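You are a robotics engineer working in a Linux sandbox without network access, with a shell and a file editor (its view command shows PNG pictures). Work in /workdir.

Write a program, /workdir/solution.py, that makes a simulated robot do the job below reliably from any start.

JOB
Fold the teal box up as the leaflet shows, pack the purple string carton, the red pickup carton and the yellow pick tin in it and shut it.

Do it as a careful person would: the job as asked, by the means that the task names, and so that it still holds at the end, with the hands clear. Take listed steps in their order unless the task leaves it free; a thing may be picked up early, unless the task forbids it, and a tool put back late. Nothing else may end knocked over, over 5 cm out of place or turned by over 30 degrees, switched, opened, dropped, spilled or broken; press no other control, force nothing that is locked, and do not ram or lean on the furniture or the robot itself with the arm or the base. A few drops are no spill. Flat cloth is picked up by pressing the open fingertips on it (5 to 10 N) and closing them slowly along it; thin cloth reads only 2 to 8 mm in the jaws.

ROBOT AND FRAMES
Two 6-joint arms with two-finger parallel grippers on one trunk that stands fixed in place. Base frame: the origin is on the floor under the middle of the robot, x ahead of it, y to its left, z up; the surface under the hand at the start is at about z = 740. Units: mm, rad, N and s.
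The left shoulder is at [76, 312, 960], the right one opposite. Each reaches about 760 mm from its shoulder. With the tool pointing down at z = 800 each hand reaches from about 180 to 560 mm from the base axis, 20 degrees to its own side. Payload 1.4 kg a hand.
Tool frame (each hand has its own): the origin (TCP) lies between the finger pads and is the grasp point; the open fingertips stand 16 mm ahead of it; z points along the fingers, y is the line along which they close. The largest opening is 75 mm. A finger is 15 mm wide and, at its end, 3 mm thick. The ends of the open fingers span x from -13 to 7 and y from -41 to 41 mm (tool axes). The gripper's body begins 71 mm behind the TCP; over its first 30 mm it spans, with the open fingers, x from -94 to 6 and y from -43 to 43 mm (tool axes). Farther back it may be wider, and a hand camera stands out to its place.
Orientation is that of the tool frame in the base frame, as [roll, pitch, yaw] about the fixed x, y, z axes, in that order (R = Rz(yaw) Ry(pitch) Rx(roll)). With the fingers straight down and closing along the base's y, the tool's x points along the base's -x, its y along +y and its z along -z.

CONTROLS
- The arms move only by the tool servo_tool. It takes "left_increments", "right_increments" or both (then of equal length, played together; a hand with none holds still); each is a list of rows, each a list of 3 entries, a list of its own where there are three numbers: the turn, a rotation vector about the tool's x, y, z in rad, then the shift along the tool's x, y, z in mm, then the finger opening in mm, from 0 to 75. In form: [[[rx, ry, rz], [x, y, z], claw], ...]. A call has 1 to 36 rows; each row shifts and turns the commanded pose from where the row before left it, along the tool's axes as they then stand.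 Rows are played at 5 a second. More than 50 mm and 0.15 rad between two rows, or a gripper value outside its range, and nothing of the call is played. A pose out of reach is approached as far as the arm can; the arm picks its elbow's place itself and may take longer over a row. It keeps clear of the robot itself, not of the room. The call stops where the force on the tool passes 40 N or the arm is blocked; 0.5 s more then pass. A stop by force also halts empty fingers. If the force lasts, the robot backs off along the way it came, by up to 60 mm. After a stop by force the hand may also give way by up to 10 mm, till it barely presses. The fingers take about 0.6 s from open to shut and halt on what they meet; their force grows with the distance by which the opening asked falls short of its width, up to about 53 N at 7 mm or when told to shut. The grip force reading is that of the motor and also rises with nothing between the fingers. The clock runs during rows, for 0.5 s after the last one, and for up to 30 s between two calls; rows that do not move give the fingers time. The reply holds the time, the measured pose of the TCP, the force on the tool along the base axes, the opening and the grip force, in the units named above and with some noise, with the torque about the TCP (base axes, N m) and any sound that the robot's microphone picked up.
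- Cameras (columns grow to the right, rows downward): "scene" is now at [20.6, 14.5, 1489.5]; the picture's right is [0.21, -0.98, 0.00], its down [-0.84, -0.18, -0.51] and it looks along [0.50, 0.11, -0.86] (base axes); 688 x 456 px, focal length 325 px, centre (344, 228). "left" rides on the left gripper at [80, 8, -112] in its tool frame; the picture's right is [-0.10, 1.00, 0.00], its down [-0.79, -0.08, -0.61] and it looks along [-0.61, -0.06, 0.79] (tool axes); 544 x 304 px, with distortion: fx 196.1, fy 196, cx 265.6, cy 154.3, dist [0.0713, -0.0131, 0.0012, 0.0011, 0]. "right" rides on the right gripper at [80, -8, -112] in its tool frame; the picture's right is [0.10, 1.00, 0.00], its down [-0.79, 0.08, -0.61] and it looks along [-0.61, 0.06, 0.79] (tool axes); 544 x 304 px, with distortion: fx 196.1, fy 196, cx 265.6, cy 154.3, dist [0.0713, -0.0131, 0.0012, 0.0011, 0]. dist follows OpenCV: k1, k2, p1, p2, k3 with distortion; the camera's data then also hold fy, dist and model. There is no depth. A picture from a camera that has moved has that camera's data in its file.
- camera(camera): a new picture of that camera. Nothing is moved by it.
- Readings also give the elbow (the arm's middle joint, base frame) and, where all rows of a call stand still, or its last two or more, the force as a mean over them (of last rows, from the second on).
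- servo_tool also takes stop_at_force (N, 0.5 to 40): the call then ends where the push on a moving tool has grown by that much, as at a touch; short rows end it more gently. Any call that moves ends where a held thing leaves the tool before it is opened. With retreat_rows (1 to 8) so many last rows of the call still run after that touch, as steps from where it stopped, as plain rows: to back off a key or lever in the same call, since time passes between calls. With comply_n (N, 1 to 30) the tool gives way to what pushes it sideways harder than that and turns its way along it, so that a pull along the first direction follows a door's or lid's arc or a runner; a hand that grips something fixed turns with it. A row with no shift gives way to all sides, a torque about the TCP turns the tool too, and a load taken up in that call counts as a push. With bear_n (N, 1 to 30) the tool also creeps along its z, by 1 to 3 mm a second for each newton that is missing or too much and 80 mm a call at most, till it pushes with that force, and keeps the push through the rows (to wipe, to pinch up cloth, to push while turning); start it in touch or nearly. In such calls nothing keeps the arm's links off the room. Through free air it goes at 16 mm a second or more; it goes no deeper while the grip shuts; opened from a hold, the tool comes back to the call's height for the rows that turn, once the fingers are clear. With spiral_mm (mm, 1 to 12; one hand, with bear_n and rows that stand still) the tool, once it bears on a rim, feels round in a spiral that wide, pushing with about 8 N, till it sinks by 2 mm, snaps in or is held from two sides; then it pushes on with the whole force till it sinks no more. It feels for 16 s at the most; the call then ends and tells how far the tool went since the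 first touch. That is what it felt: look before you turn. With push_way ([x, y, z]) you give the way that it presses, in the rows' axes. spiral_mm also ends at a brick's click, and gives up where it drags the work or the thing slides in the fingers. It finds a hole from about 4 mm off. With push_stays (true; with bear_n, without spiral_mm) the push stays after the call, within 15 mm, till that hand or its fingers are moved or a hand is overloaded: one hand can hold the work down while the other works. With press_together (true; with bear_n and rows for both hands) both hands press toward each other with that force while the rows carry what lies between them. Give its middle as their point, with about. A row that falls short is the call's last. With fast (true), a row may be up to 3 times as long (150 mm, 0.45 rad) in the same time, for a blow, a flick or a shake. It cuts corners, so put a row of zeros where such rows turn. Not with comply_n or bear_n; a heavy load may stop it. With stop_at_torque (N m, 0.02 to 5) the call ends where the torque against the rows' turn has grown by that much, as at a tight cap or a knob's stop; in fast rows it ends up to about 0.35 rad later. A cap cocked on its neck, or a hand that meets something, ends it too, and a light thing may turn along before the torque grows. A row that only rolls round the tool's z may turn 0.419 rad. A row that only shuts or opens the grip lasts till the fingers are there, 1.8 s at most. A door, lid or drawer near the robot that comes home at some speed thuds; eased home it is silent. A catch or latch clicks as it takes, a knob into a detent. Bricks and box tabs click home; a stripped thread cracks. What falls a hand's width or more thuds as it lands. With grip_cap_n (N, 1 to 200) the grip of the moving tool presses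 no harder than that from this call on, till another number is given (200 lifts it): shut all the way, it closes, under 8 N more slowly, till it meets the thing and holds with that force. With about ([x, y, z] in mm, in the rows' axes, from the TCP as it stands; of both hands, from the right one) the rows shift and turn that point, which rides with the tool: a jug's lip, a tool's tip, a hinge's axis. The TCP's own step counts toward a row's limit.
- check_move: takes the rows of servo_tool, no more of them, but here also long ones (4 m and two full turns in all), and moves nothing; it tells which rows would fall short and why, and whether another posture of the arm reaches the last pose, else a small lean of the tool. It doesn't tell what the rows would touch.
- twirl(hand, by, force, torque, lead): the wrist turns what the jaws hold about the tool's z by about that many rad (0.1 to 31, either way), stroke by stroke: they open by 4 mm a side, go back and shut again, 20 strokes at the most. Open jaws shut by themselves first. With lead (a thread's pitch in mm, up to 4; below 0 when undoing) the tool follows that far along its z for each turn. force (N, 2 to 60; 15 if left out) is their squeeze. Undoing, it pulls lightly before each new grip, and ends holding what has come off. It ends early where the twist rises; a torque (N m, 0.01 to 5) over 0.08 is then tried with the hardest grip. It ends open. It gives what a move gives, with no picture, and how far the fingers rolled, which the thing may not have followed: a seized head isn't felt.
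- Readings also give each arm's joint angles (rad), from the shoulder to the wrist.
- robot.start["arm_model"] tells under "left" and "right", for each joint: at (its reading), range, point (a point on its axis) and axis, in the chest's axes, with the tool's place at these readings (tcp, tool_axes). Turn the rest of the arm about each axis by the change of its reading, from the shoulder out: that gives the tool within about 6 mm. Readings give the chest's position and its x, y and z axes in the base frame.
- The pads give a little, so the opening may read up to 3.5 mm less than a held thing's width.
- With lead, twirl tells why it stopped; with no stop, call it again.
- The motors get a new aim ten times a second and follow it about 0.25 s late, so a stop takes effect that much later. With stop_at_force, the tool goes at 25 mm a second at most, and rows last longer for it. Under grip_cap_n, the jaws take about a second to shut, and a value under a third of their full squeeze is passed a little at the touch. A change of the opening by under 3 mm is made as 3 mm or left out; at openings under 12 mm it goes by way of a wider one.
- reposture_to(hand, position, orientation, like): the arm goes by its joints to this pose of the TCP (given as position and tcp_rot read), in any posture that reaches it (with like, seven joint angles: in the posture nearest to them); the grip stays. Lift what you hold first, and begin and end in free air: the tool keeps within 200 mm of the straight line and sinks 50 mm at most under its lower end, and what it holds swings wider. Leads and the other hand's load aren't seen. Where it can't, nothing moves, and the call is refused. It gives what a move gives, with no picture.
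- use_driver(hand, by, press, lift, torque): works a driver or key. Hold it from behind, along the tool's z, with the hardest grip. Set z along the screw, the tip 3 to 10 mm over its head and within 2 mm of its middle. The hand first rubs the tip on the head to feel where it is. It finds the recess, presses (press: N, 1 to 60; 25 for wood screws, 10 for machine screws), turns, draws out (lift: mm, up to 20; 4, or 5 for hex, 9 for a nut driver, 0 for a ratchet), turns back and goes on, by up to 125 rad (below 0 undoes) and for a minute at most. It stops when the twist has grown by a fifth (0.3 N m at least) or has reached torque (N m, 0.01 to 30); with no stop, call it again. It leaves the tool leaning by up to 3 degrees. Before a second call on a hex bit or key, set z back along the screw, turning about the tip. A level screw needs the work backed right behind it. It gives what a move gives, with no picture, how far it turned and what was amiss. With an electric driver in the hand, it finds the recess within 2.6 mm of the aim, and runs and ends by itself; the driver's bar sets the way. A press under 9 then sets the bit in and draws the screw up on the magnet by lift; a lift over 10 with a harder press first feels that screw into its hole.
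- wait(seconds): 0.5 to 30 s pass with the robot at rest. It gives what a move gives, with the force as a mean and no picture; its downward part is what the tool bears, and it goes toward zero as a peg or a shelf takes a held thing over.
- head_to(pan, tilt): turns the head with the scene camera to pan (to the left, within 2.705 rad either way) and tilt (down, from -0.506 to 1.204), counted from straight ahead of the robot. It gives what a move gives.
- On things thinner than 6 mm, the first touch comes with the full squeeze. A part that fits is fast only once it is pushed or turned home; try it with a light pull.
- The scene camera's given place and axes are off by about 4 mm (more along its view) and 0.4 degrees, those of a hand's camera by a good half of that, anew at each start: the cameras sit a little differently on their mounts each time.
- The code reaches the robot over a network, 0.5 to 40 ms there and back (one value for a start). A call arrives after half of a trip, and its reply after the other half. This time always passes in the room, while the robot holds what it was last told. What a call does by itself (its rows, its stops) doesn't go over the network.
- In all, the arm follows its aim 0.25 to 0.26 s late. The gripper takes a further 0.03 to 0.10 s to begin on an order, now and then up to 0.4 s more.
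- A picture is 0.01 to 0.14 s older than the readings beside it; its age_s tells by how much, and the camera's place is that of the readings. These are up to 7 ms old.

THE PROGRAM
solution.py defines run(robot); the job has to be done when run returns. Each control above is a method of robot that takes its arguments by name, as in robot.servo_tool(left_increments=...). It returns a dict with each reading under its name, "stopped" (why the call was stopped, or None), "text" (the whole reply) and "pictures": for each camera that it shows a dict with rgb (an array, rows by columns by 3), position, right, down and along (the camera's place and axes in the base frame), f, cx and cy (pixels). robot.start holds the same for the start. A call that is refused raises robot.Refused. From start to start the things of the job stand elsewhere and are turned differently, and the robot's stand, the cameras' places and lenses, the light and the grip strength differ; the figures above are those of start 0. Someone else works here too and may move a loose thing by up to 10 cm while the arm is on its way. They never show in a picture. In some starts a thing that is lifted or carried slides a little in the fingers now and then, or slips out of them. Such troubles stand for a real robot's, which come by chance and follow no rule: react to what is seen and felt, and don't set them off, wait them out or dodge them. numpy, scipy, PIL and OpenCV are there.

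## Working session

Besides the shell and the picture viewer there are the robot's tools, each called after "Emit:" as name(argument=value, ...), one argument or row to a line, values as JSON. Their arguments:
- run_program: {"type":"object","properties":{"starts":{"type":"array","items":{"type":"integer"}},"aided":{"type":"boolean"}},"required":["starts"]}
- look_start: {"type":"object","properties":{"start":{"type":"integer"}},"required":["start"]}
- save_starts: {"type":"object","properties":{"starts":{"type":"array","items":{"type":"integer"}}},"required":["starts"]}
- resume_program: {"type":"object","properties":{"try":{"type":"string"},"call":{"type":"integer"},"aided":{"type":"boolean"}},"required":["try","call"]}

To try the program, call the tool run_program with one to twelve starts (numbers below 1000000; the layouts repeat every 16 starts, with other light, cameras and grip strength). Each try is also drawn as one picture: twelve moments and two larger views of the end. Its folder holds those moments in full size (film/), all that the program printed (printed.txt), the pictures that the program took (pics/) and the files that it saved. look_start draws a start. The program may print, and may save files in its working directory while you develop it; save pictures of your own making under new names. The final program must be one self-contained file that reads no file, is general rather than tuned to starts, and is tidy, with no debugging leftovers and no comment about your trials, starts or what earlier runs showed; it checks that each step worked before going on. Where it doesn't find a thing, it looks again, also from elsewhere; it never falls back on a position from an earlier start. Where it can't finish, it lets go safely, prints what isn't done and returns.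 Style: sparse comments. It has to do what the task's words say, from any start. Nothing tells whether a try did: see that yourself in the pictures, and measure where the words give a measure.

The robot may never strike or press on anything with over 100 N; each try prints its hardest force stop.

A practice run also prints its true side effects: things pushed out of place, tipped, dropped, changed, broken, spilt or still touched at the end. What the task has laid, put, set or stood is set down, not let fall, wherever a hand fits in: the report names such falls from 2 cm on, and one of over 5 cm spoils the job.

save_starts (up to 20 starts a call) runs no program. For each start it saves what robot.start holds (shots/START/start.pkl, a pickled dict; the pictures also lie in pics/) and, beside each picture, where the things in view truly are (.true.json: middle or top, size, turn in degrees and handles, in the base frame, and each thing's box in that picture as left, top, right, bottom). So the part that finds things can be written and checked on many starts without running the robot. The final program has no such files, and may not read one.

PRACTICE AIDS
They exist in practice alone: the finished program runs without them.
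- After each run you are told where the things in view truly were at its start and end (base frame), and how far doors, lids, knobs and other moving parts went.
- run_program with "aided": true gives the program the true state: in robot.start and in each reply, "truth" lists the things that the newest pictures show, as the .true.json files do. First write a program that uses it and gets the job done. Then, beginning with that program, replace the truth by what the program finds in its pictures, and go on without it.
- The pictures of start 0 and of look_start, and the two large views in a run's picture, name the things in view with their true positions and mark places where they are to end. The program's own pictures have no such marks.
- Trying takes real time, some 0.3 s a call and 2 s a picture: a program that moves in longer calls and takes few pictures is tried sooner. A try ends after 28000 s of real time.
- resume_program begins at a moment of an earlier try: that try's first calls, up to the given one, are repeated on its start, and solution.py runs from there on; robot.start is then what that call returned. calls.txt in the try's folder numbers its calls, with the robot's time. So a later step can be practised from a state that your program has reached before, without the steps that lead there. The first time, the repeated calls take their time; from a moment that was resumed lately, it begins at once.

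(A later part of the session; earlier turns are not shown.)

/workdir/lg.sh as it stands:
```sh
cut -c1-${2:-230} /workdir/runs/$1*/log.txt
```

```bash
cd /workdir; for e in e19 e20 e23 e25 e27 e28 e29 e30; do echo "#### $e"; cat dev/$e.py; done
```

```text
#### e19
RESUME = '045_start1'
def main(b, robot):
    setframe(b); L, R = b.L, b.R
    box = now(b); setframe(b)
    def wall(fw, rest):
        top = np.interp(rest, (50, 100, 180), (48, 78, 88)); return box.but({'front': fw, 'top': top, 'inner': rest - top})
    H = Rx(15) @ DOWN
    def hand(el, lean=None): return box.B @ Rx(el - 90) @ Ry(-(np.interp(el, (45, 88), (0, 21)) if lean is None else lean)) @ DOWN
    def tell(tag): log('     fingers', tipof(L, -1), tipof(L, 1), 'el %.1f' % elev(L), L.width); b.shot('left', tag)
    b.go((R, [at(20, -40, 110, H), at(20, -40, 10, H)]), rest=0, quiet=True); b.go((R, [at(20, -40, -22, H)]), rest=1, step=6)
    p, Q = L.pose
    def deep(el, w, Y, z, Fy=0, Fz=0): return pushing(L, tip(box.point('base', 0, Y, z), hand(el), w, 1), box.B @ V(0, -Fy, -Fz), 1)
    def under(fw, r, el, w, F=0, Fz=0, gap=0):
        o, B = wall(fw, 50).frame('front'); return pushing(L, tip(o + B @ V(0, 91.5 + r, -gap), hand(el), w, 1), B[:, 2] * F - V(0, 0, Fz), 1)
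    b.go((L, [(p, Q, 0), (p + V(0, 0, 3), Q, 17), deep(35, 17, 165, 22), deep(35, 17, 137, 8, 1.5, 0)]), rest=1, step=10, quiet=True)
    b.go((L, [deep(35, 0, 138, 8, 1, 1)]), rest=3, quiet=True)
    b.go((L, [deep(el, 0, Y, 3, 0, 9) for el, Y in ((40, 141), (55, 145), (70, 145), (88, 145))]), rest=2, quiet=True); tell('bent'); robot.wait(seconds=6)
    b.go((L, [under(fw, 56, 88, 0, F) for fw, F in ((3, 0), (15, 3), (30, 5), (45, 6), (62, 6))]), rest=2, quiet=True); tell('lifted')
    b.go((L, [under(35, 56, 84, 0), under(35, 57, 82, 30, gap=8), deep(60, 75, 160, 20), deep(36, 75, 165, 9), deep(33, 75, 134, 10)]), rest=1, quiet=True); tell('under')
    def fwof(): t = tipof(L, 1); return np.degrees(np.arctan2(t[2] - 1.6, t[1] - 91.5) + 1.6 / 43), np.hypot(t[2] - 1.6, t[1] - 91.5)
    b.go((R, [pushing(R, at(22, -40, 3, H), box.B @ V(0, 3, -15))]), rest=1)
    for C in ((25, 35, 45, 55, 65), (72, 80, 88), (90,)):
        b.go((L, [under(fw, 44, 33, 75, np.interp(fw, (25, 60, 88, 90), (0, 5.5, 8.5, 10))) for fw in C]), rest=1); tell('fw%d %s' % (C[-1], V(*fwof())))
    def vee(a, Fy, Fz, z, fw=90, d=28, lift=0):
        m = wall(fw, a); lo = m.point('front', 0, 90 + z, 0); up = m.point('inner', 0, 151.4 + d, -lift); y = box.B.T @ (lo - up)
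        el = np.clip(np.degrees(np.arctan2(y[1], -y[2])), 33, 88)
        return pushing(L, tip(lo, hand(el), np.linalg.norm(y), 1), box.B @ V(0, -Fy, -Fz)), el
    for a, Fy, Fz, z, lift in ((55, 10, 0, 45, 6), (75, 9, 4, 41, 0), (95, 8, 8, 35, 0), (115, 7, 10, 30, 0), (130, 6, 10, 28, 0), (145, 5, 10, 27, 0), (160, 4, 9, 26, 0), (170, 3, 8, 26, 0)):
        P, el = vee(a, Fy, Fz, z, lift=lift); log('plan', a, 'el %.1f w %.1f' % (el, P[2]), round(margin(L, *P), 2))
        b.go((L, [P]), rest=2, step=12); tell('a%d' % a)
    p, Q, w = P
    b.go((L, [(p + V(0, 0, 1), Q, 0)]), rest=4); tell('shut')
    b.go((L, [(p + V(0, 0, 15), Q, 14)]), rest=2); tell('loose')
    b.go((L, [(p + V(0, 0, 16), Q, 0)]), rest=3); tell('shut')
    b.go((L, [(p + V(0, 0, 30), Q, 18)]), rest=2); tell('loose')
#### e20
RESUME = '057_start1'
def main(b, robot):
    setframe(b); L, R = b.L, b.R
    box = now(b); setframe(b)
    def hand(el): return box.B @ Rx(el - 90) @ Ry(-21) @ DOWN
    def tell(tag): log('     fingers', tipof(L, -1), tipof(L, 1), 'el %.1f' % elev(L), L.width); b.shot('left', tag)
    def P(z, w, Fz, el=86, Fy=0): return pushing(L, tip(box.point('base', -5, 90.5, z), hand(el), w, 1), box.B @ V(0, -Fy, -Fz))
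    for z, w, Fz in ((22, 22, 6), (14, 26, 7), (7, 30, 7)):
        b.go((L, [P(z, w, Fz)]), rest=2, step=12); tell('z%d' % z)
    p, Q, w = P(7, 30, 0)
    b.go((L, [(p, Q, 30)]), rest=1); tell('relaxed')
    for w in (22, 14, 0):
        p, Q, _ = P(8, max(w, 9), 0)
        b.go((L, [(p, Q, w)]), rest=3); tell('shut%d' % w)
    b.go((L, [(*P(9, 9, -3, el=76)[:2], 0)]), rest=3); tell('roll')
    b.go((L, [(*P(8, 9, 0, el=86)[:2], 0)]), rest=3); tell('back')
    b.go((L, [P(9, 16, 0)]), rest=3); tell('loose')
#### e23
RESUME = '058_start1'
def main(b, robot):
    setframe(b); L, R = b.L, b.R
    p, Q = L.pose
    b.go((L, [(p + V(0, 0, 2), Q, 34), (p + V(0, 0, 70), Q, 34)]), (R, [(*R.pose, 0), (R.pose[0] + V(0, 0, 100), R.pose[1], 0)]), rest=1, quiet=True)
    b.go((R, [PARK['right']]), quiet=True)
    box = now(b); setframe(b)
    for X in (-45, 10):
        P = wall_grip(box, X, z=57, w=0); P = tip(box.point('base', X, 86.5, 57), P[1], 0)
        b.go((L, [(P[0] + V(0, 0, 14), P[1], 0)]), rest=2); b.go((L, [(P[0] + V(0, 0, -3), P[1], 0)]), rest=1)
        for F in (10, 18):
            b.go((L, [pushing(L, P, V(0, 0, -F))]), rest=3, step=10); b.shot('left', 'press%d' % F)
        b.go((L, [(P[0] + V(0, 0, 14), P[1], 0)]), rest=2); b.shot('left', 'off')
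    box = now(b); setframe(b)
    b.go((L, [wall_grip(box, -25, w=45, up=50), wall_grip(box, -25, z=18, w=45), wall_grip(box, -25, z=17)]), rest=4); b.shot('left')
    path = slide(box, 420, -175, -5); m = path[-1]
    s, arc = raise_path(m, 48, (25, 45))
    b.go((L, [wall_grip(x, -25, z=17) for x in path] + [wall_grip(tilted(m, a), -25, z=17) for a in (7, 14, 20)]), rest=1); b.shot('scene', 'tilted')
    b.go((R, [(s[0][0] + V(0, -20, 80), s[0][1], 0)] + s), rest=1); b.shot('scene', 'under')
    b.go((R, arc[:2]), (L, [wall_grip(tilted(m, 8), -25, z=17), wall_grip(m, -25, z=17, up=-8)]), rest=1); b.shot('scene', 'lifted')
    b.go((R, arc[2:6]), rest=1); b.shot('scene', 'up')
    b.go((R, arc[6:]), rest=1); b.shot('scene', 'over'); robot.wait(seconds=6)
    p, Q, w = arc[3]
    b.go((R, arc[6:2:-1] + [(p - 70 * Q[:, 2], Q, 0), (V(300, -520, 980), Q, 0)]), rest=1); b.shot('scene', 'rest')
    path = slide(m, 430, -135, -55); m = path[-1]
    b.go((L, [wall_grip(x, -25, z=17, up=0) for x in path] + [wall_grip(m, -25, z=17, up=-8)]), rest=2); b.shot('scene', 'turned')
#### e25
RESUME = '061_start1'
def main(b, robot):
    setframe(b); L, R = b.L, b.R
    b.go((L, swing(L, up(L, 50), PARK["left"])), quiet=True)
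    box = now(b); setframe(b)
    b.go((R, swing(R, eased(R, wall_grip(box, 10, w=45, up=130))) + [wall_grip(box, 10, w=45), wall_grip(box, 10, z=21)]), rest=4)
    path = slide(box, 440, -160, -15); m = path[-1]
    P = [wall_grip(pitched(m, a), 10, up=-8) for a in (10, 20, 35, 50, 65, 76, 84)]
    b.go((R, [wall_grip(x, 10, up=-1) for x in path] + P), rest=2); robot.wait(seconds=2)
    b.go((R, P[::-1][1:] + [wall_grip(m, 10, up=0)]), rest=1)
    b.go((R, [wall_grip(m, 10, w=40), eased(R, wall_grip(m, 10, w=40, up=130))]), rest=0, quiet=True)
    b.go((R, swing(R, RSIDE)), quiet=True)
    box = now(b, tag='pitched'); setframe(b)
    b.go((L, swing(L, eased(L, wall_grip(box, -25, w=45, up=100))) + [eased(L, wall_grip(box, -25, w=45, up=50)), wall_grip(box, -25, z=18, w=45), wall_grip(box, -25, z=17)]), rest=4)
    s, arc = raise_path(box, 60)
    b.go((L, [wall_grip(box, -25, z=17, up=-6)]), quiet=True)
    b.go((R, swing(R, s[0]) + s[1:]), rest=1); b.shot('scene', 'under')
    b.go((R, arc[:5]), rest=1); b.shot('right', 'up'); robot.wait(seconds=2)
    b.go((R, arc[5:]), rest=1); b.shot('right', 'over'); robot.wait(seconds=6)
    p, Q, w = arc[1]
    b.go((R, arc[6:0:-1] + [(p - 110 * Q[:, 2], Q, 0)]), rest=1); b.shot('scene', 'rest')
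    b.go((R, swing(R, RSIDE)), quiet=True)
    path = slide(box, 430, -135, -55); m = path[-1]
    b.go((L, [wall_grip(x, -25, z=17, up=0) for x in path] + [wall_grip(m, -25, z=17, up=-6)]), rest=2); b.shot('scene', 'turned'); setframe(b)
    b.shot('left')
    do_wing(b, robot, 'far wing')
    do_wing(b, robot, 'near wing')
#### e27
RESUME = '065_start1'
def main(b, robot):
    setframe(b); L, R = b.L, b.R
    do_wing(b, robot, 'far wing', (50,))
    do_wing(b, robot, 'near wing', (28, 36))
    box = now(b); b.go((R, route(b, R, RSIDE, box)), quiet=True)
    path = slide(box, 420, -140, -10); m = path[-1]
    b.go((L, [wall_grip(x, -25, z=17, up=0) for x in path] + [wall_grip(m, -25, z=17, up=-6)]), rest=2); b.shot('scene', 'turned'); setframe(b)
    do_flap(b, robot)
    box = now(b); b.go((R, route(b, R, RSIDE, box)), quiet=True); now(b)
#### e28
RESUME = '066_start1'
def main(b, robot):
    setframe(b); L, R = b.L, b.R; box = now(b)
    path = slide(box, 405, -120, -20, 3); m = path[-1]
    b.go((L, [wall_grip(x, -25, z=17, up=0) for x in path] + [wall_grip(m, -25, z=17, up=-3)]), rest=2)
    b.go((L, [wall_grip(m, -25, z=17, w=30)]), rest=3); b.go((L, [wall_grip(m, -25, z=75, w=30), wall_grip(m, -25, z=100, w=30)]), rest=1); now(b); setframe(b)
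    for n in SIZES: pack(b, robot, n)
    now(b)
#### e29
RESUME = '067_start1'
def main(b, robot):
    setframe(b); L, R = b.L, b.R; box = now(b)
    b.go((L, route(b, L, wall_grip(box, -25, z=85, w=30), box) + [wall_grip(box, -25, z=30, w=30)]), rest=1); b.go((L, [wall_grip(box, -25, z=30)]), rest=3)
    path = slide(box, 425, -130, -3, 3); m = path[-1]
    b.go((L, [wall_grip(x, -25, z=30) for x in path] + [wall_grip(m, -25, z=30, up=-4)]), rest=2); box = now(b); setframe(b)
    U, P = lid_path(box, 50, last=62)
    b.go((R, route(b, R, U[0], box) + U[1:]), rest=1); b.shot('scene', 'under')
    b.go((R, P[:7]), rest=1); b.shot('scene', 'up')
    b.go((L, [wall_grip(box, -25, z=30, w=30)]), rest=3); b.go((L, [wall_grip(box, -25, z=72, w=30), tip(box.point('base', -25, 160, 85), box.B @ Ry(-21) @ DOWN, 0)]), rest=1); b.shot('scene', 'free')
    b.go((R, P[7:]), rest=1); box = now(b, 'scene', 'over'); b.shot('left', 'over')
    def flap(l, f, back=0): return poke(box.but({'back': 90, 'lid': l, 'flap': f}), 'flap', 10, -339, -70, 42, back, -1)
    b.go((L, route(b, L, flap(60, 67, 45), box)), rest=1); b.shot('left', 'facing')
    b.go((L, [flap(62, 67), flap(66, 76)]), rest=2); b.shot('scene', 'touch')
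    shut = box.but({'back': 90, 'lid': 70}); stop = poke(shut, 'back', 10, -128, 75, 40, z=-1)
    p, Q = R.goal; b.go((R, [(p - 50 * Q[:, 2], Q, 0), poke(shut, 'back', 10, -128, 75, 40, 70), stop]), rest=2); b.shot('scene', 'stop'); b.shot('right', 'stop')
    b.go((L, [pushing(L, flap(68, 95), box.B @ V(0, -2.5, 0)), pushing(L, flap(68, 110), box.B @ V(0, -4, 0))]), (R, [pushing(R, stop, box.B @ V(0, 2, 0))]), rest=2, step=8); b.shot('scene', 'pushed'); b.shot('left', 'pushed')
    b.go((L, [pushing(L, flap(76, 105), box.B @ V(0, -3.5, -1)), pushing(L, flap(81, 97), box.B @ V(0, -3, -1))]), rest=2, step=8); b.shot('scene', 'in'); b.shot('left', 'in')
#### e30
RESUME = '068_start1'
def main(b, robot):
    setframe(b); L, R = b.L, b.R; box = now(b)
    def lid(l, back=0): return poke(box.but({'back': 90, 'lid': l}), 'lid', -20, -265, 70, 55, back, -1)
    p, Q = R.goal; b.go((R, [(p - 40 * Q[:, 2], Q, 0), lid(70, 60), lid(72), lid(82)]), rest=2); b.shot('scene', 'half')
    p, Q = L.goal; b.go((L, [(p - 50 * Q[:, 2], Q, 0)]), rest=2); b.shot('scene', 'left off'); b.shot('left', 'left off')
    b.go((R, [lid(90), pushing(R, lid(90), V(0, 0, -6))]), rest=3, step=8); b.shot('scene', 'shut')
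    robot.wait(seconds=5); b.go((R, [lid(90), lid(90, 60)]), rest=3); b.shot('scene', 'off'); b.shot('left', 'off'); robot.wait(seconds=10); b.shot('scene', 'later'); b.shot('right', 'later')
```

View /workdir/start0/pics/000_scene.png

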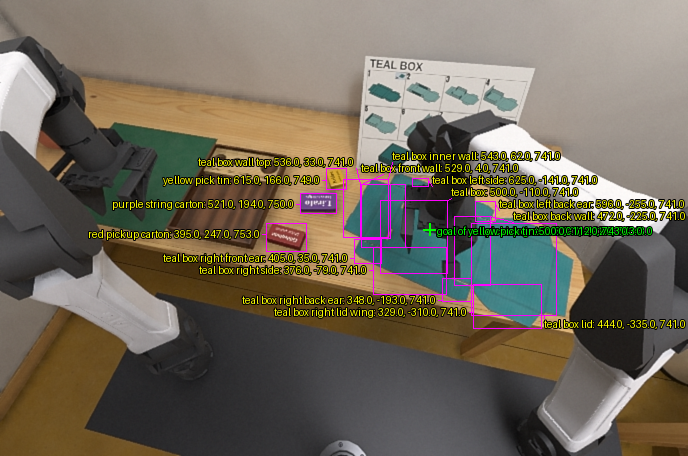

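```bash
cd /workdir; for r in 019 021 025; do echo "## $r"; sh lg.sh $r 200; done; sed -n '/^RESUME/,$p' runs/045_start1/solution.py | head -5; ls runs | tr '\n' ' '
```

```text
## 019
[[-1.  -0.   0. ]
 [-0.   0.8 -0.6]
 [ 0.  -0.6 -0.8]] 0.9088876340458325 -0.4377763979916969
70 right tip [-144.2  -29.    -1.6] err [1.8 1.  7.4] rot [-0.1 -0.1 -0. ] F [ 0.1 -0.4  7.3] w 0.0  
   [0 left tipped] bw=-0.8 rs=-4.4 box [415.0, -125.0, 786.0] -177.0 tilt 20
   [1 left down] bw=2.3 fw=3.5 iw=1.1 l=1.2 rbe=2.8 rs=-1.4 wt=1.4 box [422.0, -125.0, 749.0] -177.0 tilt 4
83 left tip [ 14.1 145.   17.7] err [ 1.9 -7.2 15.3] rot [-2.7 -0.  -0.8] F [-0.9  0.9  4.8] w 4.7  
   [2 left pinched] iw=25.4 rbe=1.2 wt=14.2 box [423.0, -153.0, 742.0] -178.0 tilt 0
   [3 scene ] iw=25.4 rbe=1.2 wt=14.2 box [423.0, -153.0, 742.0] -178.0 tilt 0
[ 423. -153.  740.] 25.4 tip in inner [ 11.5 177.6  -1.3]
90 right tip [-102.3 -263.2  224.2] err [-0.1  0.4  0.2] rot [-0.1 -0.3 -0. ] F [-1.   0.  -1.3] w 74.7  
90 left tip [-30.  175.7  20.7] err [ 7.  -6.1  8.5] rot [-2.6 -0.2  0.4] F [ 2.6 -0.2  0.1] w 4.3  
   [4 scene pulled] fw=1.9 iw=27.3 rbe=1.1 wt=11.9 box [384.0, -150.0, 742.0] -178.0 tilt 0
92 left tip [-22.3 173.2  64. ] err [-2.5 -5.2  4.4] rot [-2.2  1.8 -0.4] F [0.8 0.2 0.5] w 4.3  
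   [5 scene rolled] iw=32.4 rbe=1.1? wt=12.3 box [369.0, -149.0, 790.0] -174.0 tilt 35
   [6 left ] iw=32.4 rbe=1.1? wt=12.3 box [369.0, -149.0, 790.0] -174.0 tilt 35
[ 373.6 -147.4  780.4] [  0.3 -22.    5.4]
## 021
   [0 scene ] iw=32.4 rbe=1.1? wt=12.3 box [369.0, -149.0, 790.0] -174.0 tilt 35
94 left tip [-18.8 175.6  55.7] err [-5.2 -3.4 -0. ] rot [-0.8  1.4 -1.2] F [ 1.1 -0.5 -1.5] w 4.0  
   [1 scene ] fw=3.1 iw=30.1 lbe=1.0 rbe=1.1? wt=10.1 box [323.0, -146.0, 762.0] 173.0 tilt 40
[ 324.4 -146.4  760.3] [  2.  -40.   -5.4]
phi 66
98 right tip [79.  -6.8 98.7] err [ 1.  -1.1 -0.5] rot [-0.1 -0.4 -0.2] F [-2.5 -0.7 -0.4] w 74.7  
   [2 right over] fw=3.3 iw=29.9 lbe=1.0 rbe=1.1? wt=10.0 box [323.0, -146.0, 761.0] 173.0 tilt 40
101 right tip [90.4 -5.1 94.2] err [-16.1  -1.7   7.1] rot [-1.   3.9 -0.9] F [-4.9 -0.9  0.9] w 5.3  
   [3 scene pinched] fw=5.0 iw=29.4 lbe=1.0 ls=18.3 rbe=1.1? wt=9.7 box [320.0, -145.0, 758.0] 171.0 tilt 38
(array([121. ,  -2.6,  -0.3]), np.float64(-5.8929632559373))
margin 0.11124637321421327
104 left tip [ 44.9 169.4  32.5] err [ -2.1 -14.6  13.2] rot [-3.6 -0.7 -1.9] F [-2.1 -2.3  4. ] w 2.2  
104 right tip [153.8   3.1  23.8] err [-9.6  3.8  2.2] rot [ 0.6  3.2 -2.1] F [1.9 2.2 1.1] w 2.2  
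   [4 scene down] bw=2.3 fw=2.1 iw=30.5 lfe=-1.3 ls=86.6 rbe=1.1? wt=9.9 box [368.0, -156.0, 746.0] 177.0 tilt 2
(array([120.5,  -3.7,  -0.2]), np.float64(-0.10242506442751875))
106 right tip [102.5 -10.   26.8] err [ 0.6 15.7  6.8] rot [ 2.3  0.3 -0. ] F [2.4 4.6 0.8] w 2.2  
   [5 right at 90] bw=2.2 iw=30.3 lfe=-1.3 ls=89.4 l=1.6 rbe=1.1? wt=9.6 box [367.0, -160.0, 749.0] 177.0 tilt 4
(array([119.9,  -4.3,  -0.1]), np.float64(0.1286801188860598))
   [6 right released] bw=2.0 fw=2.1 iw=30.8 lbe=1.1 ls=51.5 rbe=1.1? wt=10.7 box [370.0, -154.0, 745.0] 177.0 tilt 2
112 right tip [ 98.6 -20.8  25.1] err [0.8 4.8 4.7] rot [1.3 0.6 0.3] F [1.  0.5 1.9] w 1.9  
   [7 right at 100] bw=1.6 fw=2.4 iw=31.3 lbe=1.1 lfe=-2.8 ls=99.8 rbe=1.1? wt=11.2 box [370.0, -152.0, 744.0] 177.0 tilt 2
(array([123.8, -22.7,   0.8]), np.float64(-0.27414721161455435))
   [8 right released] bw=1.3 fw=2.0 iw=31.8 lbe=1.1 ls=61.2 rbe=1.1? wt=11.5 box [370.0, -151.0, 744.0] 177.0 tilt 1
118 right tip [ 97.9 -20.4  25.8] err [3.1 4.4 7.8] rot [ 0.9 -0.3  0.9] F [0.6 0.3 4. ] w 2.2  
   [9 right at 110] bw=0.8 fw=2.8 iw=32.0 lbe=1.1 lfe=-3.6 ls=110.5 rbe=1.1? wt=12.0 box [375.0, -148.0, 743.0] 178.0 tilt 1
(array([126.7, -25.3,   1.3]), np.float64(-0.3325462415133784))
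   [10 right released] bw=0.8 fw=2.0 iw=32.8 lbe=1.1 lfe=-1.4 ls=74.1 rbe=1.1? wt=12.1 box [374.0, -148.0, 743.0] 178.0 tilt 1
124 right tip [ 95.6 -21.5  22.4] err [3.7 3.2 7. ] rot [ 0.6 -1.   0.8] F [-0.3 -1.   4.7] w 2.2  
   [11 right at 120] fw=3.4 iw=32.8 lbe=1.1 lfe=-4.6 ls=121.1 rbe=1.1? wt=12.0 box [381.0, -144.0, 742.0] 179.0 tilt 0
(array([126.1, -27.2,   2.2]), np.float64(-0.3296963067800422))
   [12 right released] fw=2.1 iw=33.6 lbe=1.1 lfe=-2.2 ls=83.4 rbe=1.1? wt=12.1 box [380.0, -144.0, 742.0] 179.0 tilt 0
   [13 right later] fw=2.1 iw=33.6 lbe=1.1 lfe=-2.0 ls=82.3 rbe=1.1? wt=12.1 box [379.0, -144.0, 742.0] 179.0 tilt 0
## 025
   [0 right ] fw=2.1 iw=33.6 lbe=1.1 lfe=-2.2 ls=83.4 rbe=1.1? wt=12.1 box [380.0, -144.0, 742.0] 179.0 tilt 0
   [1 right far done] fw=1.8 iw=36.2 lbe=-1.0 lfe=-1.4 ls=74.6 rbe=1.1? wt=11.0 box [387.0, -138.0, 741.0] 180.0 tilt 0
143 right tip [ -54.5 -118.3  202.9] err [ 2.4  1.8 -1.1] rot [ 0.1  0.  -0.1] F [0.9 0.  0.8] w 72.5  
143 left tip [ 56.7 163.9  60.9] err [ 1.  -4.1  3.2] rot [-1.  -1.3 -0.6] F [-3.7  0.5  0.9] w 2.2  
   [2 scene rolled] bw=2.8 fw=2.0 iw=33.9 lbe=-1.0? lfe=-1.4 ls=74.5 rbe=0.8 wt=10.1 box [418.0, -143.0, 776.0] 178.0 tilt 14
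[ 417.2 -143.   774.6] [ 2.5 14.  -2.3]
phi 55
145 right tip [-152.2  -51.6  119.3] err [ 1.3 -0.4  0. ] rot [ 0.   0.1 -0.1] F [ 0.6 -1.7  3.1] w 72.5  
   [3 right before] bw=2.8 fw=2.0 iw=33.9 lbe=-1.0? lfe=-1.4 ls=74.5 rbe=0.8 wt=10.0 box [418.0, -143.0, 776.0] 178.0 tilt 14
146 right tip [-116.8  -18.8   65.4] err [-0.1  1.3 -2.9] rot [-0.1  0.2  0.1] F [-0.5 -2.   0.6] w 72.5  
   [4 right over] bw=2.8 fw=2.0 iw=33.9 lbe=-1.0? lfe=-1.4 ls=74.5 rbe=0.8 wt=10.0 box [418.0, -143.0, 776.0] 178.0 tilt 14
154 right tip [-107.5  -20.5   74.1] err [ 1.1 -0.2  0.2] rot [-0.2 -0.8  0.2] F [-2.6 -0.7  0. ] w 3.1  
   [5 scene pinched] bw=5.7 fw=2.0 iw=33.3 lbe=-1.0? lfe=-1.3 ls=74.0 l=2.5 rbe=0.8 rs=38.2 wt=9.8 box [425.0, -140.0, 771.0] 179.0 tilt 14
(array([-128. ,  -20.1,    2.6]), np.float64(-2.759287288963067))
margin 0.21910627152893314
157 left tip [ -3.9 168.8  23.8] err [ 6.  -2.7  3.4] rot [-1.2 -0.8  0.1] F [ 2.3  0.2 -0.7] w 2.2  
157 right tip [-110.4  -24.1   30.4] err [10.3  1.2  2.7] rot [-0.2 -2.9  0.7] F [-2.9 -0.3  0.7] w 3.1  
   [6 scene down] fw=2.0 iw=33.7 lbe=-1.0? lfe=-1.3 ls=73.9 rbe=0.8 rfe=-0.9 rs=85.0 wt=9.6 box [417.0, -140.0, 742.0] -179.0 tilt 0
(array([-130.3,  -20.4,    2.4]), np.float64(-1.7931559456407113))
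160 right tip [-84.4 -17.4  21.9] err [9.9 3.9 8.5] rot [ 1.1 -2.4 -0.3] F [0.8 0.6 5.5] w 2.8  
   [7 right over] fw=2.0 iw=33.7 lbe=-0.9 lfe=-1.3 ls=73.9 rfe=-2.6 rs=134.0 wt=9.8 box [415.0, -140.0, 741.0] -179.0 tilt 0
   [8 right near done] fw=1.9 iw=33.7 lbe=-0.9? lfe=-1.3 ls=73.9 rfe=-1.2 rs=71.1 wt=9.8 box [414.0, -140.0, 742.0] -179.0 tilt 0
   [9 scene ] fw=1.9 iw=33.7 lbe=-0.9? lfe=-1.3 ls=73.9 rfe=-1.2 rs=71.1 wt=9.8 box [414.0, -140.0, 742.0] -179.0 tilt 0
   [10 left ] fw=1.9 iw=33.7 lbe=-0.9? lfe=-1.3 ls=73.9 rfe=-1.2 rs=71.1 wt=9.8 box [414.0, -140.0, 742.0] -179.0 tilt 0
RESUME = '042_start1'
def main(b, robot):
    setframe(b); L, R = b.L, b.R; cam = V(0, -1, 0)
    for side, end in (('far', 1), ('far', -1), ('near', -1)):
        box = now(b); name = side + (' front ear' if end > 0 else ' back ear'); box.angles[name] = -16
002_start0 003_start12 003_start7 004_start12 005_start12 006_start12 007_start12 008_start12 009_start12 010_start15 011_start12 012_start15 013_start12 014_start1 015_start1 016_start1 017_start1 018_start1 019_start1 020_start1 021_start1 022_start1 023_start1 024_start1 025_start1 026_start1 027_start1 028_start1 029_start1 030_start1 031_start1 032_start1 033_start1 034_start1 035_start1 036_start1 037_start1 038_start1 039_start1 040_start1 041_start1 042_start1 043_start1 044_start1 045_start1 046_start1 047_start1 048_start1 049_start1 050_start1 051_start1 052_start1 053_start1 054_start1 055_start1 056_start1 057_start1 058_start1 059_start1 060_start1 061_start1 062_start1 063_start1 064_start1 065_start1 066_start1 067_start1 068_start1 069_start1 
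```

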